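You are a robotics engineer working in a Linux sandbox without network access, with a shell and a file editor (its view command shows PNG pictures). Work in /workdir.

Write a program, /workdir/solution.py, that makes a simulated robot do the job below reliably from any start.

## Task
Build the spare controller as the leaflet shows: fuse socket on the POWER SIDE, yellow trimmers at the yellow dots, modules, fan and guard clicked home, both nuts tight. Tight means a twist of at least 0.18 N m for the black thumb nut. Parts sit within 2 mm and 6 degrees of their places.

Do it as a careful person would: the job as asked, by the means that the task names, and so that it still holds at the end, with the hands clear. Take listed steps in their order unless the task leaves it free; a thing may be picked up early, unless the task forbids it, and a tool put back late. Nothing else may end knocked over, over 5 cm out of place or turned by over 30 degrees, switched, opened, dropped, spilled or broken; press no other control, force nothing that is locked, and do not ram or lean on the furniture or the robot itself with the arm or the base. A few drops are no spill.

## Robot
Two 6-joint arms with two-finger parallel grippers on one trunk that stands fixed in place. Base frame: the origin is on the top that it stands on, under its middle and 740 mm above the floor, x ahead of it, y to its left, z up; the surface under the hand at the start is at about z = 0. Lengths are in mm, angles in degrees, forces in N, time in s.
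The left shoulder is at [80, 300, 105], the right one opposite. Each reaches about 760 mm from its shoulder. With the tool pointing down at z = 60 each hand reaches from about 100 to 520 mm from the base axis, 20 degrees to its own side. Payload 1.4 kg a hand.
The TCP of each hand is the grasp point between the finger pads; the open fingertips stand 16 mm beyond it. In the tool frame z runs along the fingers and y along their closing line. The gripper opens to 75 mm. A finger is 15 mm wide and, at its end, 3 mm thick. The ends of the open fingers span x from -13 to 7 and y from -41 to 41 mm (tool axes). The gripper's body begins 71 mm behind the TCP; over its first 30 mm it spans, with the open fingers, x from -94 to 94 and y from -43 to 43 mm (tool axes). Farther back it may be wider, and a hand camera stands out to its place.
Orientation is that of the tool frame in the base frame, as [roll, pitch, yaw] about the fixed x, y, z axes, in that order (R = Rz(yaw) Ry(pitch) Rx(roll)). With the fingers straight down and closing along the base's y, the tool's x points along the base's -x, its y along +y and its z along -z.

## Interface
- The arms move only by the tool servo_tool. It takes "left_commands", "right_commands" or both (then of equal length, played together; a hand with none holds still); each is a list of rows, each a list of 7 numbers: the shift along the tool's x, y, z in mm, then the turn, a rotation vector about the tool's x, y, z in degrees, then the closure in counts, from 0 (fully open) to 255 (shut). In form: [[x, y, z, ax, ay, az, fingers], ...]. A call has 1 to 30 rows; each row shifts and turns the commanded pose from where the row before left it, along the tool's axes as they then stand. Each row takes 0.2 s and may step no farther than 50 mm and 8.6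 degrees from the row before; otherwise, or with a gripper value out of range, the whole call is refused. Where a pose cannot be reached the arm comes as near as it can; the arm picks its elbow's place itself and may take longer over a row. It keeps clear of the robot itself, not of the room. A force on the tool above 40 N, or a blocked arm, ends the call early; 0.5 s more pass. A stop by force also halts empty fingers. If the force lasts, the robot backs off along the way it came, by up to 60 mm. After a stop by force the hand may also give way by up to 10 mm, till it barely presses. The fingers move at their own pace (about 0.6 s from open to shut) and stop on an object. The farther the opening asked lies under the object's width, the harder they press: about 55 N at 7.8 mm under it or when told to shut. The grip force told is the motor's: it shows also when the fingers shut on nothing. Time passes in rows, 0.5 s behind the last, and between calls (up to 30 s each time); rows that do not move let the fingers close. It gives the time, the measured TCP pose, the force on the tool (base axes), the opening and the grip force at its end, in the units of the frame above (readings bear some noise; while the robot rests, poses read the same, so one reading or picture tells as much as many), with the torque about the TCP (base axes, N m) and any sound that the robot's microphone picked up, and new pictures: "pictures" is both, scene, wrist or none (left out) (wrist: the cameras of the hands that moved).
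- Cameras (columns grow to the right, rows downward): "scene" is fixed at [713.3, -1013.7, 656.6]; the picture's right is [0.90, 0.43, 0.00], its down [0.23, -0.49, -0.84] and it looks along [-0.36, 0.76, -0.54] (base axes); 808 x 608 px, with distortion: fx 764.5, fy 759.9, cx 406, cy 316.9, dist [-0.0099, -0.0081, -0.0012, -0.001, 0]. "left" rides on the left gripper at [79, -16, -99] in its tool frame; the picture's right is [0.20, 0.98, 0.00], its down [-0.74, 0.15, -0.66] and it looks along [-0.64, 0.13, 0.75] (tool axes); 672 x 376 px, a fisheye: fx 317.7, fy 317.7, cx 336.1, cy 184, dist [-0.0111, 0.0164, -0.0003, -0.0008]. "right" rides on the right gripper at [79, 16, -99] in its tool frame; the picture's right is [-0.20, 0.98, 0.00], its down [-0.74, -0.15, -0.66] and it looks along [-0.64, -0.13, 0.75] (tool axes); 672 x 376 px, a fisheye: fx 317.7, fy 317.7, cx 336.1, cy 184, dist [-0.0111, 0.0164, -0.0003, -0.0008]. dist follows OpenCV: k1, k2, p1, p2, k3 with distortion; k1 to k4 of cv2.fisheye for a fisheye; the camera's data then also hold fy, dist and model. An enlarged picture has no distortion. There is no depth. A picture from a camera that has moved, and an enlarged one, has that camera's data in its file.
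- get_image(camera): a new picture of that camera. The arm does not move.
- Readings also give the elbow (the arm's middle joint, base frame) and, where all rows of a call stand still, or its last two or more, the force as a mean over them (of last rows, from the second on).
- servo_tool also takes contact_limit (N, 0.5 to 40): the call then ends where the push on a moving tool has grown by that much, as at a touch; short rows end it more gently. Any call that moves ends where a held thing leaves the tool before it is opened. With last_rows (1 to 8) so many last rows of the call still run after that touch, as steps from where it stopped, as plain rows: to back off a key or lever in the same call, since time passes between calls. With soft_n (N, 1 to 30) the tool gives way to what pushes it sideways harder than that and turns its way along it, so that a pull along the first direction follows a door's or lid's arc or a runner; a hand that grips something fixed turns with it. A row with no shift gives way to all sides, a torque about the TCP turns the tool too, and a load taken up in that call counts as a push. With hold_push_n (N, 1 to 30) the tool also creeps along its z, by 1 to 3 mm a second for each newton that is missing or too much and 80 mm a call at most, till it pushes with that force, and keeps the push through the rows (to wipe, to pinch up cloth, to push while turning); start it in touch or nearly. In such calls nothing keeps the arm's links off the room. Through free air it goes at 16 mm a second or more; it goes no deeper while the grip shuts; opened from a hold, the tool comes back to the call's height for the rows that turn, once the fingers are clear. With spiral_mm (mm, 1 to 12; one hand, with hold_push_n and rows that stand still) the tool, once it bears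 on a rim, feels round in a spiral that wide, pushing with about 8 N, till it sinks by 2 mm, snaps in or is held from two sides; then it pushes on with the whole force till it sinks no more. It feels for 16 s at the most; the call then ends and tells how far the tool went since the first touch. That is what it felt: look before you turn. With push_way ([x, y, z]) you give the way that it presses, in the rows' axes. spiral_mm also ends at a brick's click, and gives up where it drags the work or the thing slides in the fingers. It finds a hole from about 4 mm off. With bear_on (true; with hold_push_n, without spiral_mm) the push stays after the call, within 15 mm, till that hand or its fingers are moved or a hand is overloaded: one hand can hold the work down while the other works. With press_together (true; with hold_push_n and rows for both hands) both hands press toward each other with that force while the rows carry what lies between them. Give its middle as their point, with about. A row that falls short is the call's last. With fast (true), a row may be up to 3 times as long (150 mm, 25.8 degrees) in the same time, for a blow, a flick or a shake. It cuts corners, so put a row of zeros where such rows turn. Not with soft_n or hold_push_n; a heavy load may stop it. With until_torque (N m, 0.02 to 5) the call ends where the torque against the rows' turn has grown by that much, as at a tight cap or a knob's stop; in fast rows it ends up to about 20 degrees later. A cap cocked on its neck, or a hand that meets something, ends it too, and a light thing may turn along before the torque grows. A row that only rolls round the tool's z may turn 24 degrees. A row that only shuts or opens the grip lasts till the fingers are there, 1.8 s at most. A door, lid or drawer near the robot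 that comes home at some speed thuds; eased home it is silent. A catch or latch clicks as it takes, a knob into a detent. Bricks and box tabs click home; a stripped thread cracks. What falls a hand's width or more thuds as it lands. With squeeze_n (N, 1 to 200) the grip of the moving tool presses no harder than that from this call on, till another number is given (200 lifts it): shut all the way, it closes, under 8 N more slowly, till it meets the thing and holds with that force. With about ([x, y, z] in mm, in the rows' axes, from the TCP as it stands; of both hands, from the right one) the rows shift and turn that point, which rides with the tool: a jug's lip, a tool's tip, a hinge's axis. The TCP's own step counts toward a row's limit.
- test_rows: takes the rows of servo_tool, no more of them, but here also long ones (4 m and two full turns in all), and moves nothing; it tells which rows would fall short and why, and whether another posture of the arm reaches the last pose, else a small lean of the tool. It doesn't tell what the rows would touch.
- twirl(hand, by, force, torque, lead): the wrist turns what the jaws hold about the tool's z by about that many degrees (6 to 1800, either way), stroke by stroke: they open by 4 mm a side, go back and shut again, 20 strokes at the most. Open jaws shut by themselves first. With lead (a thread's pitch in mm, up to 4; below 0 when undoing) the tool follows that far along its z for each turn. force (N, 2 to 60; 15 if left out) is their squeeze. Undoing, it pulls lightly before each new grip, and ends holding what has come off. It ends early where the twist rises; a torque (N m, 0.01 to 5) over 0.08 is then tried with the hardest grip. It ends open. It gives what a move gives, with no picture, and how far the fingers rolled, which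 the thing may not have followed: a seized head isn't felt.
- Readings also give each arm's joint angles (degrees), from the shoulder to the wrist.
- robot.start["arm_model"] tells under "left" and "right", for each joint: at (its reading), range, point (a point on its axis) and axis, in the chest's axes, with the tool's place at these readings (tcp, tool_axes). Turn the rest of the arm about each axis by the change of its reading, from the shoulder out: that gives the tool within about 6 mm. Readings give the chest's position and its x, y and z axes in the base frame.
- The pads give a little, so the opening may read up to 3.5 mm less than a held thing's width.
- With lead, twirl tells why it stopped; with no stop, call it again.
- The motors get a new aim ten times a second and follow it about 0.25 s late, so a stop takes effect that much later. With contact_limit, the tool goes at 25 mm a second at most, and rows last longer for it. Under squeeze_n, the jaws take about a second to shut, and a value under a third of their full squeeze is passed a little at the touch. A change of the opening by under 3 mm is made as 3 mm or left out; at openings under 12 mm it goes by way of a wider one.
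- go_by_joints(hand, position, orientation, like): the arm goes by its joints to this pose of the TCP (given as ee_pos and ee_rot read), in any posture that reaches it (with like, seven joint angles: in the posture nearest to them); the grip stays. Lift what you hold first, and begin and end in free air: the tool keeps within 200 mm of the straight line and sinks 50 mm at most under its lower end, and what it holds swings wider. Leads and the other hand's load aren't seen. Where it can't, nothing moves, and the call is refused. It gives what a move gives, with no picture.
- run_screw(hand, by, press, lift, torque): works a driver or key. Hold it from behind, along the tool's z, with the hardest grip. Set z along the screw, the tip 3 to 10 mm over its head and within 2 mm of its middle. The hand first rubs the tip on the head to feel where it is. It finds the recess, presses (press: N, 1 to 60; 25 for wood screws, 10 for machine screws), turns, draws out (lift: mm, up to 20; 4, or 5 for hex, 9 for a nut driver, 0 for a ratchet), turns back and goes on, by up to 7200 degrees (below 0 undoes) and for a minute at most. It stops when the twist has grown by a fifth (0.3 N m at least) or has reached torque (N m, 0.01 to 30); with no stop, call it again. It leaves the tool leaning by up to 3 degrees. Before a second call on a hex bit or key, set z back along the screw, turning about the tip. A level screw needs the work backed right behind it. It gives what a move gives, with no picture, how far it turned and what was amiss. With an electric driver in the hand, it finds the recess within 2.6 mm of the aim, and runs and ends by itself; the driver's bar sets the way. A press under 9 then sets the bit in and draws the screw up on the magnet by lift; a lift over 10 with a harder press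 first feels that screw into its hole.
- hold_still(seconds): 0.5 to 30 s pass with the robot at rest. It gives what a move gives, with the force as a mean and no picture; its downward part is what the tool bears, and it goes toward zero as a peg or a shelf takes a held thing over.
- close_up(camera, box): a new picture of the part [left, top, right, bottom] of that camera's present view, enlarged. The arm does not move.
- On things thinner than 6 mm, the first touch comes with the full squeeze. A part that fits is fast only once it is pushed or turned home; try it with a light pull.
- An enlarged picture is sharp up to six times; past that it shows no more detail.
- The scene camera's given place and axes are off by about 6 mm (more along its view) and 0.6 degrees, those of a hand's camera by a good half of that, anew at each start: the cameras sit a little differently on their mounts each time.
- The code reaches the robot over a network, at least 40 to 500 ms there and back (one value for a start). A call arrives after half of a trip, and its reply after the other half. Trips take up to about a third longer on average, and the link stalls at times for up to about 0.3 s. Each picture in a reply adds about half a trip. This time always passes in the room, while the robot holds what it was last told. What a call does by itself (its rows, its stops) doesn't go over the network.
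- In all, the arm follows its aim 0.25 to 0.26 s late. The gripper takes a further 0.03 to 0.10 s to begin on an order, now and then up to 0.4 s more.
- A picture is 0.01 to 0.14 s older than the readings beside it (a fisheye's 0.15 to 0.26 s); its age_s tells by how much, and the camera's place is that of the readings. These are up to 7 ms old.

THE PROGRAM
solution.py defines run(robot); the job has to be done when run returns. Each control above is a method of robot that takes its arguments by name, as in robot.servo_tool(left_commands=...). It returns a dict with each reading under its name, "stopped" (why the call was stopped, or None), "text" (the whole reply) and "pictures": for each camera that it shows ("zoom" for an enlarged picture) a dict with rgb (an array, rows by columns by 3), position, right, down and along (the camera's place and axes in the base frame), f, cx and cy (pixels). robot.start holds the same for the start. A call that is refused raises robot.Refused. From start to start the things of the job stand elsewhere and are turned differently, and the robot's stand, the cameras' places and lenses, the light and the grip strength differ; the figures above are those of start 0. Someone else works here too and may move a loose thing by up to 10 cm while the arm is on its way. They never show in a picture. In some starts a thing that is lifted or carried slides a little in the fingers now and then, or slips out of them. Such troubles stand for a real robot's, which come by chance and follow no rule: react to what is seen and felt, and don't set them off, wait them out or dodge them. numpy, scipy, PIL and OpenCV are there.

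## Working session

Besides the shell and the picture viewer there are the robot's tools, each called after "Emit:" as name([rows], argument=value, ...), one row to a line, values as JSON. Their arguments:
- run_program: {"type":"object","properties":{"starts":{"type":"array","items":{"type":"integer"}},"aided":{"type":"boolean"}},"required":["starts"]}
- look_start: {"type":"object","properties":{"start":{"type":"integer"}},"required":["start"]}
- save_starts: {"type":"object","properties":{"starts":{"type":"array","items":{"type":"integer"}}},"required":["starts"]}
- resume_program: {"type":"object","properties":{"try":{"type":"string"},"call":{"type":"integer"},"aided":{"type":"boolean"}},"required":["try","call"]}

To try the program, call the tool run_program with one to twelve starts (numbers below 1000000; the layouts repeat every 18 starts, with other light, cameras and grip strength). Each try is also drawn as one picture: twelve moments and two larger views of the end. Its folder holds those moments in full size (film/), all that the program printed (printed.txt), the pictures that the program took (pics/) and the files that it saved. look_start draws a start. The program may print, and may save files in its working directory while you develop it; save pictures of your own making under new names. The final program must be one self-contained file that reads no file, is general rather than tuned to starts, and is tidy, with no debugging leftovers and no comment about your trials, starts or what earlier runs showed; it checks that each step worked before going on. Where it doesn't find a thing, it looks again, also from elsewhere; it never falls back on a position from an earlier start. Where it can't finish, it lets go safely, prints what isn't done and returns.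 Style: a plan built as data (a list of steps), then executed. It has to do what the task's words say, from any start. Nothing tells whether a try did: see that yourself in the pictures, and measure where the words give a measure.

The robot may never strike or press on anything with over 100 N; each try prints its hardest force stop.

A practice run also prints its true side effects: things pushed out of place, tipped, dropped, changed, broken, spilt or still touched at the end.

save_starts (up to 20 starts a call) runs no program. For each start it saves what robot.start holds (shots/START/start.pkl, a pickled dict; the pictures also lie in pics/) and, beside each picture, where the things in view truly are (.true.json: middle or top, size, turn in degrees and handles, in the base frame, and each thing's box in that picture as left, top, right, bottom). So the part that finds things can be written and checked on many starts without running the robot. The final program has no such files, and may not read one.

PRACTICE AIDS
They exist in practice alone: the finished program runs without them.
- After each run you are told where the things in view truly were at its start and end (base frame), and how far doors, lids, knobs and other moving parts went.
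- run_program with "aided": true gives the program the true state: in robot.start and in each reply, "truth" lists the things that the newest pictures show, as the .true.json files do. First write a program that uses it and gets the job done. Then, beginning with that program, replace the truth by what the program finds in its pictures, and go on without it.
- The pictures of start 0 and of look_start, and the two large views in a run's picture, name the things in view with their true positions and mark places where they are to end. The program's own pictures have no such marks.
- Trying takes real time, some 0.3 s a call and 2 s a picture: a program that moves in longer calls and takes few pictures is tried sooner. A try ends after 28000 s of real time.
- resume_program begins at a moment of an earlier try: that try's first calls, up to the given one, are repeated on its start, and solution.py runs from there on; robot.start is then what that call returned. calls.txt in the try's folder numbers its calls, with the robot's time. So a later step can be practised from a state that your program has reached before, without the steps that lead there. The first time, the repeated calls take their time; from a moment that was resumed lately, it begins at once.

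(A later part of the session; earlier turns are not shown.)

```bash
cd /workdir; ls; ls runs | tail -20; wc -l src/*.py; cat tmp/s.sh
```

```text
dev
pics
runs
shots
solution.py
src
start0
tmp
034_start8
035_start11
035_start12
036_start8
037_start11
037_start8
038_start11
039_start4
040_start22
040_start26
040_start30
040_start36
041_start19
041_start20
041_start21
041_start23
041_start24
041_start25
041_start27
041_start40
    85 src/a_head.py
   147 src/b_shape.py
   145 src/c_parts.py
   385 src/d_view.py
   279 src/e_arm.py
   180 src/f_bench.py
    32 src/g_calibration.py
   254 src/h_plan.py
    82 src/i_move.py
   199 src/j_look.py
   120 src/k_handle.py
   223 src/l_fit.py
   142 src/m_job.py
  2273 total
#!/bin/bash
# summary of runs: s.sh 034
for d in /workdir/runs/$1*; do echo "== $(basename $d) layout $(( ${d##*start} % 18 ))"; grep -E 'TROUBLE|END|EXC|Error|drag' $d/log.txt | cut -c1-${2:-220}; grep -E 'CHECKPOINT .*(done|bearings)' $d/log.txt | awk '{printf "%s:%s%s ", $1,$3,($4=="done"||$3=="bearings")?"":$4}'; echo; done
```

```bash
cd /workdir; tmp/s.sh 041 200
```

```text
== 041_start19 layout 1
110 TROUBLE driver 1  the driver is not where it was @ persist>fit>fetch>take>pick>reach_for>sight
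515 TROUBLE radio  the fingers missed the radio @ persist>fit>fetch>take>pick
529 TROUBLE radio  the fingers missed the radio @ persist>fit>fetch>take>pick
664 TROUBLE fuse  the fuse is not where it was @ persist>fit>fetch>take>pick>reach_for>sight
674 TROUBLE fuse  the fuse is not where it was @ persist>fit>fetch>take>pick>reach_for>sight
858 drag guard right  [ -95.5   19.2    0.    54.   759.6 -269.2    4.9]
865 dragged  [-93.2  17.3 -10.7  -0.2  -0.6   0.2 -95.5  19.2   0.    3.8  -0.4  -0.1]
875 drag guard right  [ -56.   -24.     0.    46.8  750.6 -268.6    4.8]
882 dragged  [-53.4 -22.2 -10.    0.   -0.9   0.3 -56.  -24.    0.    3.8   0.7  -0.8]
892 drag guard right  [ -57.4    7.9    0.    51.   747.4 -270.6    4.9]
899 dragged  [-54.6   7.6  -9.7  -0.2  -0.9  -0.1 -57.4   7.9   0.    3.    0.2  -0.3]
909 drag guard right  [ -54.5   -1.2    0.    48.3  741.1 -270.8    4.8]
916 dragged  [-51.   -2.5  -9.6  -0.2  -1.1   0.1 -54.5  -1.2   0.    3.8   0.7  -1. ]
926 drag guard right  [ -43.8  -18.1    0.    52.6  737.6 -271.5    4.8]
933 dragged  [-39.4 -17.   -0.6  -0.3  -2.3   0.3 -43.8 -18.1   0.    3.6   0.5   0.2]
1280 END  maxrss 507 MB wall 3108 cpu 635
31:bearings 104:board 193:driver1 265:driver2 338:driver3 410:driver4 483:driver5 587:radio 615:terminalblock 725:fuse 805:hood 855:fan 987:guard 1154:nut1 1274:nut2 
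== 041_start20 layout 2
385 drag driver right  [  19.     7.     0.    27.9  651.6 -346.1    8. ]
392 dragged  [22.7  4.  -8.4 -0.4 -1.2  0.1 19.   7.   0.  -2.9 -0.4  0.4]
396 drag driver right  [  -0.6   19.3    0.    30.4  654.1 -347.7    8. ]
403 dragged  [10.31 10.55 -0.53 -0.63 -3.21 -1.15 -0.63 19.26  0.    2.4  -1.    1.1 ]
407 drag driver right  [   2.2   20.6    0.    26.1  656.4 -346.2    8. ]
414 dragged  [  1.6  19.6 -13.9   0.3  -0.   -0.    2.2  20.6   0.   -1.8  -0.6   1.2]
512 TROUBLE radio  the radio is not where it was @ persist>fit>fetch>take>pick>reach_for>sight
550 TROUBLE radio  the fingers missed the radio @ persist>fit>fetch>take>pick
661 TROUBLE fuse  the fingers missed the fuse @ persist>fit>fetch>take>pick
1158 END  maxrss 626 MB wall 2762 cpu 605
31:bearings 106:board 175:driver1 244:driver2 314:driver3 382:driver4 484:driver5 583:radio 629:terminalblock 716:fuse 764:hood 827:fan 888:guard 1015:nut1 1152:nut2 
== 041_start21 layout 3
35 drag terminal block left  [ 12.2  10.4   0.   51.4 334.1 383.6  15. ]
42 dragged  [17.59 13.21 -4.1   1.86 -1.81  0.91 12.22 10.37  0.   -1.7  -1.1   3.  ]
46 drag terminal block left  [  0.8  15.8   0.    0.2 335.6 394.2  14. ]
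53 dragged  [ 0.69  4.06 -0.9  -2.72 -0.42  0.09  0.84 15.8   0.   -1.8  -3.    7.9 ]
57 drag terminal block left  [  2.1  26.8   0.    0.1 337.7 394.   14.7]
64 dragged  [ 0.2 17.2 -0.9 -1.5  0.1  0.2  2.1 26.8  0.  -0.4 -2.7  8.1]
118 TROUBLE driver 1  the left arm was stopped: out of reach @ persist>fit>fetch>find>survey>face>calibrate>travel>park>swing>go
120 TROUBLE driver 1  the left arm was stopped: out of reach @ persist>fit>fetch>find>survey>face>calibrate>travel>park>swing>go
122 TROUBLE driver 1  the left arm was stopped: out of reach @ persist>fit>fetch>find>survey>face>calibrate>travel>park>swing>go
124 TROUBLE driver 1  the left arm was stopped: out of reach @ persist>fit>fetch>find>survey>face>calibrate>travel>park>swing>go
126 TROUBLE driver 1  the left arm was stopped: out of reach @ persist>fit>fetch>find>survey>face>calibrate>travel>park>swing>go
128 TROUBLE driver 1  the left arm was stopped: out of reach @ persist>fit>fetch>find>survey>face>calibrate>travel>park>swing>go
130 TROUBLE driver 1  the left arm was stopped: out of reach @ persist>fit>fetch>find>survey>face>calibrate>travel>park>swing>go
132 TROUBLE driver 1  the left arm was stopped: out of reach @ persist>fit>fetch>find>survey>face>calibrate>travel>park>swing>go
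134 TROUBLE driver 1  the left arm was stopped: out of reach @ persist>fit>fetch>find>survey>face>calibrate>travel>park>swing>go
136 TROUBLE driver 1  the left arm was stopped: out of reach @ persist>fit>fetch>find>survey>face>calibrate>travel>park>swing>go
138 END  maxrss 523 MB wall 388 cpu 79
32:bearings 117:board 
== 041_start23 layout 5
35 drag board left  [-82.3 -94.3   0.   12.1 262.  390.8  14. ]
42 dragged  [-87.1 -92.1 -10.5   0.4   0.4  -0.3 -82.3 -94.3   0.   -0.3   0.2   1.7]
67 TROUBLE board  the board is not where it was @ persist>fit>fetch>take>pick>reach_for>sight
101 TROUBLE board  the board cannot be taken hold of @ persist>fit>fetch>take
108 TROUBLE board  the board cannot be taken hold of @ persist>fit>fetch>take
115 TROUBLE board  the board cannot be taken hold of @ persist>fit>fetch>take
221 TROUBLE driver 1  the left arm was stopped: stopped in row 7 (left hand): the held thing left the tool; the commanded pose is now the measured one @ persist>fit>fetch>take>pick>lift>go
374 TROUBLE driver 3  the fingers missed the driver @ persist>fit>fetch>take>pick
440 TROUBLE driver 4  the driver has slipped @ persist>fit>fetch>take>pick>sense_hold
626 TROUBLE radio  the fingers missed the radio @ persist>fit>fetch>take>pick
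675 TROUBLE radio  the fingers missed the radio @ persist>fit>fetch>take>pick
702 TROUBLE radio  the left arm was stopped: stopped in row 6 (left hand): the held thing left the tool; the commanded pose is now the measured one @ persist>fit>fetch>take>pick>lift>go
730 TROUBLE radio  the fingers missed the radio @ persist>fit>fetch>take>pick
752 TROUBLE radio  the fingers missed the radio @ persist>fit>fetch>take>pick
829 TROUBLE radio  the fingers missed the radio @ persist>fit>fetch>take>pick
930 TROUBLE terminal block  the left arm was stopped: stopped in row 7 (left hand): the held thing left the tool; the commanded pose is now the measured one @ persist>fit>fetch>take>pick>lift>go
1017 TROUBLE fuse  the fuse cannot be taken hold of @ persist>fit>fetch>take
1104 TROUBLE fuse  the fuse does not click home @ persist>fit>click
1130 TROUBLE fuse  the fuse has slipped @ persist>fit>fetch>take>pick>sense_hold
1191 TROUBLE fuse  the left arm was stopped: stopped in row 17 (left hand): the held thing left the tool; the commanded pose is now the measured one @ persist>fit>fetch>put_aside>set_down>travel>go
1198 TROUBLE fuse  the fuse cannot be taken hold of @ persist>fit>fetch>take
1238 TROUBLE fuse  the fuse cannot be taken hold of @ persist>fit>fetch>take
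1245 TROUBLE fuse  the fuse cannot be taken hold of @ persist>fit>fetch>take
1252 TROUBLE fuse  the fuse cannot be taken hold of @ persist>fit>fetch>take
1259 TROUBLE fuse  the fuse cannot be taken hold of @ persist>fit>fetch>take
1266 TROUBLE fuse  the fuse cannot be taken hold of @ persist>fit>fetch>take
1272 END  maxrss 576 MB wall 3011 cpu 752
32:bearings 175:board 303:driver1 358:driver2 426:driver3 514:driver4 594:driver5 897:radio 986:terminalblock 
== 041_start24 layout 6
637 TROUBLE hood  the hood is not where it was @ persist>fit>fetch>take>pick>reach_for>sight
647 TROUBLE hood  the hood is not where it was @ persist>fit>fetch>take>pick>reach_for>sight
1077 END  maxrss 624 MB wall 2406 cpu 421
32:bearings 87:board 136:driver1 190:driver2 243:driver3 300:driver4 375:driver5 428:radio 495:terminalblock 631:fuse 710:hood 748:fan 779:guard 899:nut1 1072:nut2 
== 041_start25 layout 7
71 TROUBLE driver 1  the driver is not where it was @ persist>fit>fetch>take>pick>reach_for>sight
258 TROUBLE driver 3  the right arm was stopped: stopped in row 20 (right hand): the held thing left the tool; the commanded pose is now the measured one @ persist>fit>fetch>put_aside>set_down>travel>
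448 TROUBLE radio  the fingers missed the radio @ persist>fit>fetch>take>pick
590 TROUBLE fuse  the right arm was stopped: stopped in row 11 (right hand): the held thing left the tool; the commanded pose is now the measured one @ persist>fit>fetch>put_aside>set_down>travel>go
610 TROUBLE fuse  the fingers missed the fuse @ persist>fit>fetch>take>pick
661 drag fuse right  [-117.2    1.2    0.     0.   402.3 -319.4   12.5]
668 dragged  [-116.5    2.9  -13.3    0.2   -0.2   -0.1 -117.2    1.2    0.     1.5    1.3    0.4]
681 TROUBLE fuse  the fuse is not where it was @ persist>fit>fetch>take>pick>reach_for>sight
691 TROUBLE fuse  the fuse is not where it was @ persist>fit>fetch>take>pick>reach_for>sight
708 TROUBLE fuse  the right arm was stopped: stopped in row 6 (right hand): the held thing left the tool; the commanded pose is now the measured one @ persist>fit>fetch>take>pick>lift>go
859 drag fan right  [ -34.3  -24.1    0.    43.6  716.8 -213.5    9.7]
866 dragged  [-25.8 -21.8   0.9   0.1  -2.5   0.3 -34.3 -24.1   0.    4.7   0.1   0.2]
921 drag guard right  [ -78.6  -66.8    0.    41.7  717.9 -404.5    4.9]
928 dragged  [-69.1 -64.8  -0.9  -0.5  -2.7   0.6 -78.6 -66.8   0.    2.7  -0.5   0.5]
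1116 drag nut right  [ -13.3   45.1    0.     2.8  544.4 -251.1    7.4]
1123 dragged  [ -5.   36.    0.6  -1.6  -2.9  -0.6 -13.3  45.1   0.   -0.6  -1.5   3. ]
1268 TROUBLE nut 2  the fingers missed the nut @ persist>fit>screw><genexpr>>stroke
1279 TROUBLE nut 2  the nut does not sit in its place @ persist>fit>screw>check
1301 TROUBLE nut 2  the nut has slipped @ persist>fit>offer>enter>look_again>sense_hold
1305 TROUBLE nut 2  the right arm was stopped: stopped in row 6 (right hand): the held thing left the tool; the commanded pose is now the measured one @ persist>recover>put_aside>set_down>travel>go
1368 END  maxrss 534 MB wall 3378 cpu 764
31:bearings 65:board 154:driver1 225:driver2 319:driver3 365:driver4 437:driver5 505:radio 575:terminalblock 809:fuse 856:hood 918:fan 981:guard 1113:nut1 1362:nut2 
== 041_start27 layout 9
322 TROUBLE driver 5  the driver has slipped @ persist>fit>fetch>take>pick>sense_hold
924 TROUBLE nut 2  the fingers missed the nut @ persist>fit>fetch>take>pick
1096 TROUBLE nut 2  the nut is nowhere to be found @ persist>fit>fetch>find>search
1231 TROUBLE nut 2  the nut is nowhere to be found @ persist>fit>fetch>find>search
1355 TROUBLE nut 2  the nut is nowhere to be found @ persist>fit>fetch>find>search
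1476 TROUBLE nut 2  the nut is nowhere to be found @ persist>fit>fetch>find>search
1593 TROUBLE nut 2  the nut is nowhere to be found @ persist>fit>fetch>find>search
1696 TROUBLE nut 2  the nut is nowhere to be found @ persist>fit>fetch>find>search
1792 TROUBLE nut 2  the nut is nowhere to be found @ persist>fit>fetch>find>search
1895 TROUBLE nut 2  the nut is nowhere to be found @ persist>fit>fetch>find>search
1999 TROUBLE nut 2  the nut is nowhere to be found @ persist>fit>fetch>find>search
2005 END  maxrss 464 MB wall 3618 cpu 531
31:bearings 86:board 138:driver1 186:driver2 257:driver3 308:driver4 385:driver5 455:radio 526:terminalblock 597:fuse 638:hood 689:fan 740:guard 911:nut1 
== 041_start40 layout 4
139 TROUBLE driver 2  the driver is not where it was @ persist>fit>fetch>take>pick>reach_for>sight
409 TROUBLE radio  the radio is not where it was @ persist>fit>fetch>take>pick>reach_for>sight
425 TROUBLE radio  the fingers missed the radio @ persist>fit>fetch>take>pick
441 TROUBLE radio  the fingers missed the radio @ persist>fit>fetch>take>pick
474 TROUBLE radio  the fingers missed the radio @ persist>fit>fetch>take>pick
490 TROUBLE radio  the fingers missed the radio @ persist>fit>fetch>take>pick
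658 TROUBLE fuse  the fuse is not where it was @ persist>fit>fetch>take>pick>reach_for>sight
692 TROUBLE hood  the hood is not where it was @ persist>fit>fetch>take>pick>reach_for>sight
1063 END  maxrss 540 MB wall 2407 cpu 569
32:bearings 83:board 133:driver1 196:driver2 265:driver3 333:driver4 384:driver5 524:radio 594:terminalblock 686:fuse 760:hood 786:fan 815:guard 932:nut1 1057:nut2 
```

```bash
cd /workdir; cat src/k_handle.py src/m_job.py
```

```text
# ---------------------------------------------------------------- handling

TOUCH_DEPTH = 13        # so far past a surface the soft arm is sent to press on it with a few newtons


class Handler(Looker):
    """Picks parts up and sets them down."""

    def lift(self, arm, height):
        self.go(arm, arm.rise(arm.joints, height)[1:], stride=10)

    def reach_for(self, arm, thing, approach, opening):
        """Hovers over a thing; gives the joints that approach it as it is seen from there, or None."""
        if not arm.calibrated:
            self.calibrate(arm)
        arm.open_to(opening, now=False)
        self.travel(arm, arm.above(thing.pose @ approach, HOVER))
        seen = self.sight(arm, thing, 20, (10, 10, 6, 2, 2, 4))
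        if thing.kind.shape.radius < 20:    # so small a thing's size tells its distance no better than its level does
            ray = seen[:3, 3] - (arm.tool @ arm.mount)[:3, 3]
            seen = moved(seen, ray / ray[2] * (thing.middle - carry(seen, thing.kind.shape.middle))[2] / 2)
        joints = arm.solve(seen @ approach)
        if arm.leeway(joints) < 0 or norm((seen - thing.pose)[:2, 3]) > 14:
            self.bench.put(thing, seen)
            return None
        return joints

    def pick(self, thing, pick):
        """Takes a thing up; False if it turns out to lie too far from where it was thought to."""
        arm, width = pick.room.arm, pick.grip.width
        joints = self.reach_for(arm, thing, pick.approach, width + 2 * pick.gap + 6)
        if joints is None:
            return False
        arm.open_to(width + 2 * pick.gap, now=False)
        path = arm.rise(joints, HOVER)
        self.go(arm, path[:1:-1], stride=12)
        arm.settle(path[2], 0.8)
        self.go(arm, path[1::-1], stride=5)
        DEV("at grip", data=np.r_[offset(arm.tool, arm.tool_at(joints)), tilt_of(arm.tool), arm.tool[2, 0]])
        arm.settle(joints, 1.0, 1)
        arm.open_to(0)
        DEV("shut", data=np.r_[arm.opening, width, offset(arm.tool, arm.tool_at(joints))])
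        if not -4.5 < arm.opening - width < 2:
            raise Trouble(f"the fingers missed the {thing.kind.name}")
        miss = offset(np.eye(4), inv(arm.tool) @ arm.tool_at(joints)) * (1, 0, 1, 0, 1, 0)
        arm.held, arm.hold = thing, pose(miss[:3], miss[3:]) @ inv(pick.grip.pose)
        self.lift(arm, HOVER)
        self.sense_hold(arm)
        return True

    def touch(self, arm, tool):
        """Sets the shut fingers lightly on what lies under them at this pose."""
        arm.open_to(0)
        path = arm.rise(arm.solve(tool), HOVER)
        self.go(arm, path[:1:-1], stride=10)
        self.go(arm, [path[1], path[0], arm.solve(moved(tool, -TOUCH_DEPTH * UP))], stride=3)

    def drag(self, thing, drag):
        """Draws a thing along the bench under a fingertip."""
        arm = drag.arm
        joints = self.reach_for(arm, thing, drag.approach, 40)
        if joints is not None:
            tool = arm.tool_at(joints)
            self.touch(arm, tool)
            DEV("touched", data=np.r_[offset(tool, arm.tool), arm.read("ft_force"), arm.joints])
            shifts = np.linspace(0, drag.shift, 9)[1:] - TOUCH_DEPTH * UP
            self.go(arm, [arm.solve(moved(tool, shift)) for shift in shifts], stride=6)
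            DEV("dragged", data=np.r_[offset(tool, arm.tool), drag.shift, arm.read("ft_force")])
            thing.pose = moved(thing.pose, drag.shift)
            self.lift(arm, HOVER)

    def sense_hold(self, arm):
        """Measures how the part sits between the fingers."""
        thing, shape, tool = arm.held, arm.held.kind.shape, arm.tool
        if arm.opening < 2:
            raise Trouble(f"the {thing.kind.name} has slipped out")
        middle = carry(arm.hold, shape.middle)
        view = self.picture(arm, carry(tool, middle), shape.radius + 8)
        view.blockers = view.arms
        across = np.cross((0, 1, 0), middle - arm.mount[:3, 3])
        for slides, pivots, slip in (((-1.5, 1.5, -3, 3), (0,), 1), (range(-9, 10, 3), range(-24, 25, 8), 2.5)):
            starts = [tool @ pose(middle + slide * across / norm(across), (0, pivot, 0)) @ pose(-middle) @ arm.hold
                      for slide, pivot in itertools.product(slides, pivots)]
            fit = view.hunt(shape, tool @ arm.hold, (2 * slip, 0.7, 2 * slip, 1.5, 3.5 * slip, 2.5), starts, tool)
            if fit.edges > 0.7:
                break
        DEV("hold " + thing.kind.name, view, [(shape, fit)], np.r_[offset(arm.hold @ pose(shape.middle), inv(arm.tool) @ fit.pose @ pose(shape.middle)), arm.opening])
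        if not fit.likely:
            raise Trouble(f"the {thing.kind.name} has slipped")
        arm.hold = inv(tool) @ fit.pose

    def touch_down(self, arm, tool):
        """Lowers the hand to a pose, and on till it or its load rests on something."""
        for depth in (8, 16, 24):
            target = moved(tool, -depth * UP)
            free = arm.follow([arm.solve(target)], stride=3, contact_limit=6)
            DEV("touch", data=np.r_[depth, offset(tool, arm.tool), arm.read("ft_force")])
            if not free or arm.tool[2, 3] - target[2, 3] > 5:
                break

    def let_go(self, arm):
        thing, width = arm.held, arm.opening
        arm.relax()
        thing.pose, arm.held = arm.tool @ arm.hold, None
        arm.open_to(max(width + 2 * GAP + 1, 13))
        self.lift(arm, HOVER)

    def set_down(self, arm, frame):
        thing = arm.held
        DEV("set down", data=frame[:3, 3])
        self.travel(arm, arm.above(frame @ inv(arm.hold), 22))
        with suppress(Trouble):
            self.sense_hold(arm)
        tool = frame @ inv(arm.hold)
        self.touch_down(arm, tool if arm.leeway(arm.solve(tool)) > 0 else moved(arm.tool, -22 * UP))
        self.let_go(arm)
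        self.bench.put(thing, thing.pose)
        thing.error = 4.0


# ---------------------------------------------------------------- the job

ATTEMPTS = 10


class Job(Fitter):
    """Works through the plan, and starts a step afresh when something goes wrong in it."""

    def __init__(self, robot):
        super().__init__(robot)
        self.troubles = 0
        self.journey = None     # the route and the pick of the part that was taken last
        self.offered = None     # the arm and the part, from when that is let go on its seat until it is fast

    def take(self, thing, goal, direct):
        """Does the first stage of a thing's way to the goal; gives the arm if that then holds it."""
        route = Route(self.bench, thing, goal, self.random, direct)
        for _ in range(3):
            pick = route.pick(whim=0.4 * self.troubles)
            if pick is None:
                drag = route.drag()
                if drag is None:
                    raise Trouble(f"the {thing.kind.name} cannot be taken hold of")
                DEV("drag " + thing.kind.name + " " + drag.arm.name, data=np.r_[drag.shift, tilt_of(thing.pose @ drag.approach), thing.middle])
                return self.drag(thing, drag)
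            DEV("route " + thing.kind.name + " " + pick.room.arm.name, data=np.r_[LAST[0], pick.gap, pick.grip.width, tilt_of(thing.pose @ pick.approach), thing.middle])
            self.journey = route, pick
            if self.pick(thing, pick):
                return pick.room.arm
        raise Trouble(f"the {thing.kind.name} does not lie where it seems to")

    def put_aside(self, arm):
        route, pick = self.journey
        frame = route.stopover(pick)
        self.set_down(arm, moved(arm.tool, -(arm.tool @ arm.hold)[2, 3] * UP) @ arm.hold if frame is None else frame)

    def fetch(self, step):
        """Gets a part for this step into a hand, held so that it can be fitted; gives arm and seat."""
        goal, point = self.goal(step), self.seat(step)[:3, 3]
        for _ in range(7):
            thing = self.find(step.part, point)
            arm = self.take(thing, goal, direct=True)
            if arm:
                pick = self.journey[1]
                costs = goal.costs(pick.room, [replace(pick.grip, pose=inv(arm.hold))], give=1.5)[:, 0]
                if costs.min() < np.inf:
                    return arm, goal.poses[costs.argmin()]
                self.put_aside(arm)
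            point = thing.middle
        raise Trouble(f"the {step.part} cannot be brought into a fit hold")

    def clear_way(self, step):
        """Takes out whatever else lies in or on the work."""
        base = self.bench.one("base")
        for _ in range(12):
            strays = [thing for thing in self.bench.loose() if base.spans(thing.middle) and thing.kind.name != step.part]
            if not strays:
                return
            thing = self.find(strays[0].kind.name, strays[0].middle)
            later = next(each for each in PLAN if each.part == thing.kind.name)
            seat = base.pose @ pose((*later.seat[:2], 30))
            goal = Goal([seat @ turn for turn in thing.kind.turns], later.headroom, later.tilt)
            if base.spans(thing.middle) and (arm := self.take(thing, goal, direct=False)):
                self.put_aside(arm)
        raise Trouble("the work cannot be cleared")

    def fit(self, step):
        if self.offered is None:
            self.clear_way(step)
            arm, seat = self.fetch(step)
            checkpoint(self, step.title + " held")
            self.offer(arm, step, seat)
            self.offered = arm, arm.held
            self.let_go(arm)
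            checkpoint(self, step.title + " offered")
        arm, thing = self.offered
        getattr(self, step.fasten)(arm, step, thing)
        thing.pose, thing.seated, thing.error = nearest(thing.kind, self.seat(step), thing.pose), True, 1.0
        self.offered = None
        checkpoint(self, step.title + " done")

    def recover(self):
        """Empties the hands and takes them clear."""
        for arm in self.arms:
            thing = arm.held
            if arm.tool[2, 3] > 250 and not thing:
                continue
            arm.command = None
            arm.send([np.zeros(6)])
            if thing and arm.opening > 2:
                self.lift(arm, 25)
                self.put_aside(arm)
                continue
            if thing:
                thing.pose, arm.held = arm.tool @ arm.hold, None
                thing.pose, thing.error = moved(thing.pose, -thing.foot * UP), 20.0
            arm.open_to(max(arm.opening + 2 * GAP, 13))
            self.lift(arm, HOVER)

    def persist(self, title, action, *arguments):
        """Tries an action until it works; False if it never does."""
        for self.troubles in range(ATTEMPTS):
            try:
                if self.troubles:
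                    self.recover()
                action(*arguments)
                return True
            except Exception as trouble:
                print(f"{title}: {trouble}")
                DEV("TROUBLE " + title, data=trouble_text(trouble))
                if isinstance(trouble, Misfit):
                    self.offered = None
        return False

    def withdraw(self):
        with suppress(Exception):
            self.recover()
        for arm in self.arms:
            if arm.held:
                self.touch_down(arm, moved(arm.tool, -(arm.tool @ arm.hold)[2, 3] * UP))
                self.let_go(arm)
            self.park(arm)

    def work(self, plan):
        """Does the steps in their order; gives those that are not done."""
        if not self.persist("getting bearings", self.get_bearings):
            return plan
        checkpoint(self, "bearings")
        for number, step in enumerate(plan):
            if not self.persist(step.title, self.fit, step):
                return plan[number:]
        return []


def run(robot):
    job = Job(robot)
    left = job.work(PLAN)
    with suppress(Exception):
        job.withdraw()
    print("Not done: " + ", ".join(step.title for step in left) if left else "The controller is built.")
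```

```bash
cd /workdir; cat src/e_arm.py src/i_move.py
```

```text
# ---------------------------------------------------------------- arms

# Joints: turn, shoulder, elbow, wrist pitch, wrist side, roll; the axis of each and the link before it.
AXES = (2, 1, 1, 1, 0, 2)
LINKS = ((0, 0, 0), (20, 0, 105), (0, 0, 264), (-60, 0, 245), (0, 0, 74), (0, 0, 0))
TOOL = pose((44, 0, 166.3))
# The left arm's ranges. Turned farther inward it would meet the pole; stretched farther, it sways.
LOWEST, HIGHEST = np.array([-91, -86, 36, -86, -86, -117.0]), np.array([140, 116, 172, 87, 86, 117.0])
SAG = np.array([0, 0.15, 0.08, 0, 0, 0])
FRICTION = np.array([0.17, 0.65, 0.38, 0.22, 0.27, 0.25])
FULL_OPENING = 75.0
FOLDED, PARKED = np.array([0, -20, 60, 85, 0, 0.0]), np.array([135, 0, 55, 85, 0, 0.0])
FINGER_TIP = np.array([0.55, 0, 16])
# Sections of a finger: z, then its span in x and, from the opening outward, in y.
FINGER = ((16, -4.7, 5.8, 0.06, 2.8), (-11, -31.8, 6.1, 0.6, 7.4), (-26, -50, 6.6, 1.6, 13.2),
          (-46, -93, 7.2, 2.9, 23), (-66, -93, 8, 3, 31))
# Balls that fill the left hand: middle and radius.
HAND_BALLS = np.array([(10, 34, 0, 0), (10, -34, 0, 0), (-13, 25, -65, 26), (-13, -25, -65, 26), (-80, 26, -70, 23),
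                       (-80, -26, -70, 23), (-33, 0, -106, 45), (70, -17, -119, 20)])


def turning(axis, angles):
    """A stack of turns about one of the three axes."""
    frames = np.tile(np.eye(4), np.shape(angles) + (1, 1))
    i, j = (axis + 1) % 3, (axis + 2) % 3
    frames[..., i, i] = frames[..., j, j] = np.cos(np.radians(angles))
    frames[..., j, i] = np.sin(np.radians(angles))
    frames[..., i, j] = -frames[..., j, i]
    return frames


def fingers(opening):
    solids = []
    for side in both(1):
        rings = [box((x0, x1), sorted((side * (opening / 2 + y0), side * (opening / 2 + y1))), (z, z), "black").top
                 for z, x0, x1, y0, y1 in FINGER]
        solids += [Solid(foot, top, "black") for top, foot in zip(rings, rings[1:])]
    return solids


def hand_body(side):
    """Plate, motor and camera, in the tool frame."""
    camera = box(span(11.5), span(15, -16 * side), span(11.5), "other")
    return [box((-94, 8), span(43), (-85, -58), "other"), box((-92, -72), span(15), (-102, -80), "other"),
            rod(-44, 0, 33, (-200, -80), "other", 8), box((-15, 85), span(12, -8 * side), (-118, -103), "other"),
            shifted(pose((89, 0, -101), (0, 45, 0)), camera)]


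ARM_LINKS = [Shape(solids) for solids in (
    [rod(0, 0, 48, (0, 140), "other", 8)], [box(span(40), span(42), (-40, 300), "other")],
    [box((-92, 40), span(44), (-40, 70), "other"), box((-92, -28), span(34), (0, 280), "other")],
    [box((-48, 40), span(44), (-40, 110), "other")], [box(span(42), span(38), (-36, 60), "other")])]
STAND = Shape([
    rod(0, 0, 54, (0, 45), "other"), rod(0, 0, 42, (0, 140), "other", 8),
    shifted(pose((0, 0, 90), (0, -17, 0)), rod(0, 0, 28, (0, 480), "other", 8)),
    box((-200, -75), span(80), (520, 630), "other"),
    *[box(span(37, 60), span(101, y), (0, 3), "other") for y in both(300)]])


class Trouble(Exception):
    """An action did not go as planned."""


class Link:
    """Passes calls on to the robot, and notes whether it hears a part click home."""

    def __init__(self, robot):
        self.robot, self.start, self.clicked = robot, robot.start, False

    def __getattr__(self, control):
        def call(**arguments):
            try:
                reply = getattr(self.robot, control)(**arguments)
            except self.robot.Refused as refusal:
                raise Trouble(f"{control} was refused: {refusal}") from refusal
            self.clicked |= bool(re.search("heard:.*(snap|click)", reply["text"]))
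            return reply
        return call


class Arm:
    """One arm. Its joints and poses are the true ones, as far as its trim is known."""

    def __init__(self, robot, name):
        self.robot, self.name, self.side = robot, name, 1 if name == "left" else -1
        self.foot = np.array([60.0, 300.0 * self.side, 0.0])
        self.reply, self.lens = robot.start, robot.start["pictures"][name]
        self.trim = np.zeros(6)
        self.mount = self.given_mount = inv(self.read_pose) @ camera_pose(self.lens)
        self.grey = grey_tone(self.lens["rgb"])
        self.parked = PARKED * (self.side, 1, 1, 1, 1, 1)
        self.command, self.closure, self.calibrated = None, 0, False
        self.held, self.hold = None, None       # the thing in the hand, and its pose in the tool frame

    def frames(self, joints):
        """The frames of the six links and the tool, for joints or a stack of them."""
        frames = [pose(self.foot)]
        for axis, link, angles in zip(AXES, LINKS, np.moveaxis(joints, -1, 0)):
            frames.append(frames[-1] @ pose(link) @ turning(axis, angles))
        return frames[1:] + [frames[-1] @ TOOL]

    def tool_at(self, joints):
        return self.frames(joints)[-1]

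    def solve(self, tools):
        """The joints for a tool pose or a stack of them; not numbers where the arm is too short."""
        wrist = (tools @ inv(TOOL))[..., :3, 3] - self.foot - 105 * UP
        turn = np.degrees(np.arctan2(wrist[..., 1], wrist[..., 0]))
        tools = turning(2, -turn) @ tools
        side = -np.degrees(np.arcsin(np.clip(tools[..., 1, 2], -1, 1)))
        pitch = np.arctan2(tools[..., 0, 2], tools[..., 2, 2]) % (2 * np.pi)
        out = norm(wrist[..., :2], axis=-1) - 20 - 74 * np.sin(pitch)
        up = wrist[..., 2] - 74 * np.cos(pitch)
        upper, fore = 264, np.hypot(60, 245)
        cosine = (out ** 2 + up ** 2 - upper ** 2 - fore ** 2) / (2 * upper * fore)
        bend = np.arccos(np.where(abs(cosine) < 0.985, cosine, np.nan))
        shoulder = np.degrees(np.arctan2(out, up) - np.arctan2(fore * np.sin(bend), upper + fore * cosine))
        elbow, pitch = np.degrees(bend + np.arctan2(60, 245)), np.degrees(pitch)
        rolled = turning(0, -side) @ turning(1, -pitch) @ tools
        roll = np.degrees(np.arctan2(rolled[..., 1, 0], rolled[..., 0, 0]))
        return np.stack([turn, shoulder, elbow, pitch - shoulder - elbow, side, roll], -1)

    def elbowroom(self, joints):
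        """For a stack of joints: how far the hand keeps from the arm's foot, upper arm and axis."""
        frames = self.frames(joints)
        middles = HAND_BALLS[:, :3] * (1, self.side, 1)
        foot = norm(np.maximum(abs(carry(frames[-1], middles) - self.foot) - (42, 116, 76), 0), axis=2)
        upper = norm(np.minimum(carry(inv(frames[1]) @ frames[-1], middles) - (14.5, 0, 0), (1e3, 1e3, 0)), axis=2)
        return np.minimum((np.minimum(foot, upper - 35) - HAND_BALLS[:, 3]).min(1) - 4,
                          (inv(frames[0]) @ frames[4])[:, 0, 3] - 50)

    def leeway(self, joints):
        """How far the nearest joint is from its end, or the hand from the arm itself; below 0 if out of reach."""
        stack = np.atleast_2d(joints - self.trim)
        mirrored = stack * (self.side, 1, 1, 1, 1, 1)
        leeway = np.nan_to_num(np.minimum(mirrored - LOWEST, HIGHEST - mirrored).min(1), nan=-99)
        folded = (leeway > 0) & (stack[:, 2] > 95)
        if folded.any():
            leeway[folded] = np.minimum(leeway[folded], self.elbowroom(stack[folded]) / 2)
        return leeway.reshape(joints.shape[:-1])

    def bodies(self, joints):
        """The shapes that make up the arm, with their poses."""
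        frames = self.frames(joints)
        return [*zip(ARM_LINKS, frames), (Shape(hand_body(self.side) + fingers(self.opening)), frames[-1])]

    def above(self, tool, height):
        """Joints so far above a tool pose."""
        return self.rise(self.solve(tool), height)[-1]

    def rise(self, joints, height):
        """Joints on a way up from these: straight up where the arm can, else by the shoulder or the elbow."""
        path, steps = [joints], int(np.ceil(height / 8))
        for _ in range(steps):
            last, frames = path[-1], self.frames(path[-1])
            options = [self.solve(moved(frames[-1], height / steps * UP))]
            for joint in (1, 2):
                lever = carry(inv(frames[0]), frames[-1][:3, 3])[0] - carry(inv(frames[0]), frames[joint][:3, 3])[0]
                options.append(last - np.eye(6)[joint] * np.degrees(height / steps / max(lever, 70)))
            least = min(1, self.leeway(last)) - 1e-6
            path.append(next((each for each in options if self.leeway(each) > least and abs(each - last).max() < 7), last))
        return path

    def read(self, name):
        return self.reply[f"{self.name}_{name}"]

    @property
    def read_pose(self):
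        frame = pose(self.read("ee_pos"))
        frame[:3, :3] = Rotation.from_euler("xyz", self.read("ee_rot"), degrees=True).as_matrix()
        return frame

    @property
    def read_joints(self):
        return self.solve(self.read_pose)

    @property
    def joints(self):
        return self.read_joints + self.trim

    @property
    def tool(self):
        return self.tool_at(self.joints)

    @property
    def opening(self):
        return self.read("gripper_width")

    def rolled(self, tool):
        """How far the hand has turned on from a tool pose, about its z."""
        roll = self.joints[5] - self.solve(tool)[5]
        return roll + heading((inv(tool @ spin(z=roll)) @ self.tool)[:3, 0])

    def relax(self):
        """Sets the command to where the arm is, which ends any push."""
        self.command = self.read_joints
        with suppress(Trouble):
            self.reply = self.robot.go_by_joints(hand=self.name, position=self.read("ee_pos"),
                                                 orientation=self.read("ee_rot"), like=self.read("joint angles"))

    def send(self, steps, **options):
        rows = [[*map(float, step), self.closure] for step in steps]
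        self.reply = self.robot.servo_tool(**{f"{self.name}_commands": rows}, **options)
        ended = bool(self.reply["stopped"]) or "out of reach" in self.reply["text"]
        if ended or "hold_push_n" in options:
            self.command = None
        return not ended

    def lead(self, command, way):
        """What to add to a command, so that joints that go this way overcome their friction."""
        lag = np.clip(command - self.read_joints + SAG, -1.3 * FRICTION, 1.3 * FRICTION)
        moving = np.sign(way) * np.maximum(np.sign(way) * lag, 0.85 * FRICTION)
        share = np.clip(abs(way) / 0.08 - 0.5, 0, 1)
        return share * moving + (1 - share) * lag - SAG

    def follow(self, path, stride=45.0, **options):
        """Goes through these joints by rows no longer than the stride; False if the call ended early."""
        if not np.isfinite(path).all():
            raise Trouble(f"the {self.name} arm is too short")
        if self.command is None:
            self.relax()
        path = [self.read_joints] + [joints - self.trim for joints in path]
        commands = [joints + self.lead(self.command, joints - last) for last, joints in zip(path, path[1:])]
        rows = []
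        for command in commands:
            for count in itertools.count(1):
                tools = self.tool_at(np.linspace(self.command, command, count + 1))
                steps = np.array([np.r_[step[:3, 3], turn_of(step)] for step in inv(tools[:-1]) @ tools[1:]])
                if norm(steps[:, :3], axis=1).max() <= stride and norm(steps[:, 3:], axis=1).max() <= 8.4:
                    break
            rows += list(steps)
            self.command = command
        return all(self.send(rows[first:first + 30], **options) for first in range(0, len(rows), 30))

    def settle(self, joints, within=0.5, tries=3):
        """Creeps up on these joints until the tool is within so many mm of where they put it."""
        for _ in range(tries):
            miss = offset(self.tool, self.tool_at(joints))
            if norm(miss[:3]) < within and norm(miss[3:]) < within:
                return
            if not self.follow([joints], stride=max(norm(miss[:3]) / 2, 3)):
                raise Trouble("the hand met something")

    def bear_down(self, force, **options):
        self.send(np.zeros((8, 6)), hold_push_n=force, push_way=(-UP @ self.tool[:3, :3]).tolist(), **options)

    def open_to(self, opening, now=True):
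        self.closure = int(np.clip(round(255 * (1 - opening / FULL_OPENING)), 0, 255))
        if now:
            self.send([np.zeros(6)])

    def view(self, point, radius):
        """An enlarged picture from the hand's camera of what lies within a radius of a point."""
        seen = carry(inv(self.tool @ self.mount), point)
        angle = np.arctan2(norm(seen[:2]), seen[2])
        bent = angle * np.polyval([*self.lens["dist"][::-1], 1], angle ** 2)
        middle = (self.lens["cx"], self.lens["cy"]) + self.lens["f"] * bent * seen[:2] / (norm(seen[:2]) + 1e-9)
        size = np.array(self.lens["rgb"].shape[1::-1])
        half = np.clip(self.lens["f"] * np.arctan(radius / norm(seen)), 45, (250, size[1] / 2)).astype(int)
        middle = np.clip(middle, half, size - half).astype(int)
        frame = np.r_[middle - half, middle + half].tolist()
        picture = self.robot.close_up(camera=self.name, box=frame)["pictures"]["zoom"]
        camera = self.tool @ self.mount @ inv(self.read_pose @ self.given_mount) @ camera_pose(picture)
        return View(picture, camera, exposed(picture["rgb"], self.grey))

    def find_mount(self):
        """Corrects the place of the hand's camera by where it sees the fingertips."""
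        view, tool = self.view(self.tool[:3, 3], 60), self.tool
        view.size[1] = min(view.size[1], view.project(carry(tool, [(6, 45, -30), (6, -45, -30)]))[:, 1].min())
        shape = Shape(fingers(self.opening))
        starts = [tool @ pose(shift) for shift in np.r_[np.zeros((1, 3)), 4 * np.eye(3), -4 * np.eye(3)]]
        first = max((view.refine(shape, start, (4, 0.3), 5, 300) for start in starts), key=lambda fit: fit.score)
        fit = view.refine(shape, placed(tool, first.pose[:3, 3]), (2.5, 0.3), 1.5)
        DEV("mount", view, [(shape, fit)], offset(np.eye(4), inv(tool) @ fit.pose))
        if fit.score > 0.4:
            self.mount = inv(fit.pose) @ tool @ self.mount
        return fit.score > 0.4


# ---------------------------------------------------------------- moving about

HOVER = 40


class Mover:
    """Takes the arms from place to place, one at a time."""

    def __init__(self, robot):
        self.robot, self.random = Link(robot), np.random.default_rng(0)
        self.arms = [Arm(self.robot, name) for name in ("left", "right")]
        self.bench = Bench(self.arms)

    def other(self, arm):
        return self.arms[arm is self.arms[0]]

    def go(self, arm, path, **options):
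        self.other(arm).command = None
        if not arm.follow(path, **options):
            raise Trouble(f"the {arm.name} arm was stopped: {arm.reply['stopped'] or 'out of reach'}")

    def swing(self, arm, joints):
        """Goes to high joints by way of the folded posture, which clears everything on the bench."""
        turn = np.eye(6)[0]
        start = arm.rise(arm.joints, np.clip(260 - arm.tool[2, 3], 1, 170))[::-7][::-1]
        self.go(arm, [*start, FOLDED + start[-1] * turn, FOLDED + joints * turn, joints])

    def park(self, arm, joints=None):
        joints = arm.parked if joints is None else joints
        if abs(arm.joints - joints).max() > 8:
            self.swing(arm, joints)

    def headway(self, room, start, end):
        """The least height by which the hand and its load clear things between these joints."""
        arm = room.arm
        way = np.linspace(start, end, 2 + int(abs(end - start).max() / 2))
        if arm.leeway(way).min() < min(0, arm.leeway(way[[0, -1]]).min()):
            return 0.0
        tools = arm.tool_at(way)
        opening = max(arm.opening, FULL_OPENING * (1 - arm.closure / 255))
        least = room.clearance(tools, *hand_skin(arm.side, round(opening))).min()
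        return min(least, room.clearance(tools @ arm.hold, *crate(arm.held.kind, 0)).min()) if arm.held else least

    def travel(self, arm, joints):
        """Goes to these joints over everything, and as low as that allows."""
        if not np.isfinite(joints).all():
            raise Trouble(f"the {arm.name} arm is too short")
        self.park(self.other(arm))
        heights = np.maximum(self.bench.heights(arm), 10)
        room = Room(arm, cv2.dilate(heights, np.ones((25, 25))))
        if arm.tool[2, 3] > 250 and abs(arm.joints[0] - joints[0]) > 60:
            self.swing(arm, FOLDED + joints * np.eye(6)[0])
        ups, downs = arm.rise(arm.joints, 240), arm.rise(joints, 240)
        for up, down in sorted(itertools.product((0, 2, 4, 7, 11, 16, 22, 30), repeat=2), key=sum):
            if max(up, down) <= 2 * min(up, down) + 11 and self.headway(room, ups[up], downs[down]) > 14:
                self.go(arm, ups[1:up + 1][::-3][::-1] + downs[down:0:-3] + [joints])
                break
        else:
            self.swing(arm, downs[-1])
            self.go(arm, downs[::-3])
        DEV("lag", data=arm.command - arm.read_joints)
        arm.relax()

    def vantage(self, arm, point, distance, slant=0, liking=None):
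        """Joints from which the hand's camera looks down on a point, if it can at this slant; or None."""
        tools = any_attitudes(self.random, 3000, 70)
        rays = tools[:, :3, :3] @ carry(placed(arm.mount, (0, 0, 0)), (0, -0.22, 0.975))
        distances = distance * (1 + 1.5 * self.random.uniform(size=len(tools)) ** 3)
        tools[:, :3, 3] = point - rays * distances[:, None] - tools[:, :3, :3] @ arm.mount[:3, 3]
        joints = arm.solve(tools)
        costs = (4 + slant / 5) * abs(np.cos(np.radians(slant)) + rays[:, 2]) + 2 * distances / distance
        costs += norm(joints - arm.joints, axis=1) / 150 if liking is None else liking(joints)
        able = np.flatnonzero((arm.leeway(joints) > 6) & (rays[:, 2] < -0.55))
        room = Room(arm, cv2.dilate(self.bench.heights(arm), np.ones((15, 15))))
        for i in able[np.argsort(costs[able])]:
            eye = point - rays[i] * distances[i]
            sight = np.linspace(eye, point - 40 * rays[i], 60)
            if self.headway(room, joints[i], joints[i]) > 20 and (on_map(room.heights, sight) < sight[:, 2] + 45).all():
                return joints[i]
        return None
```

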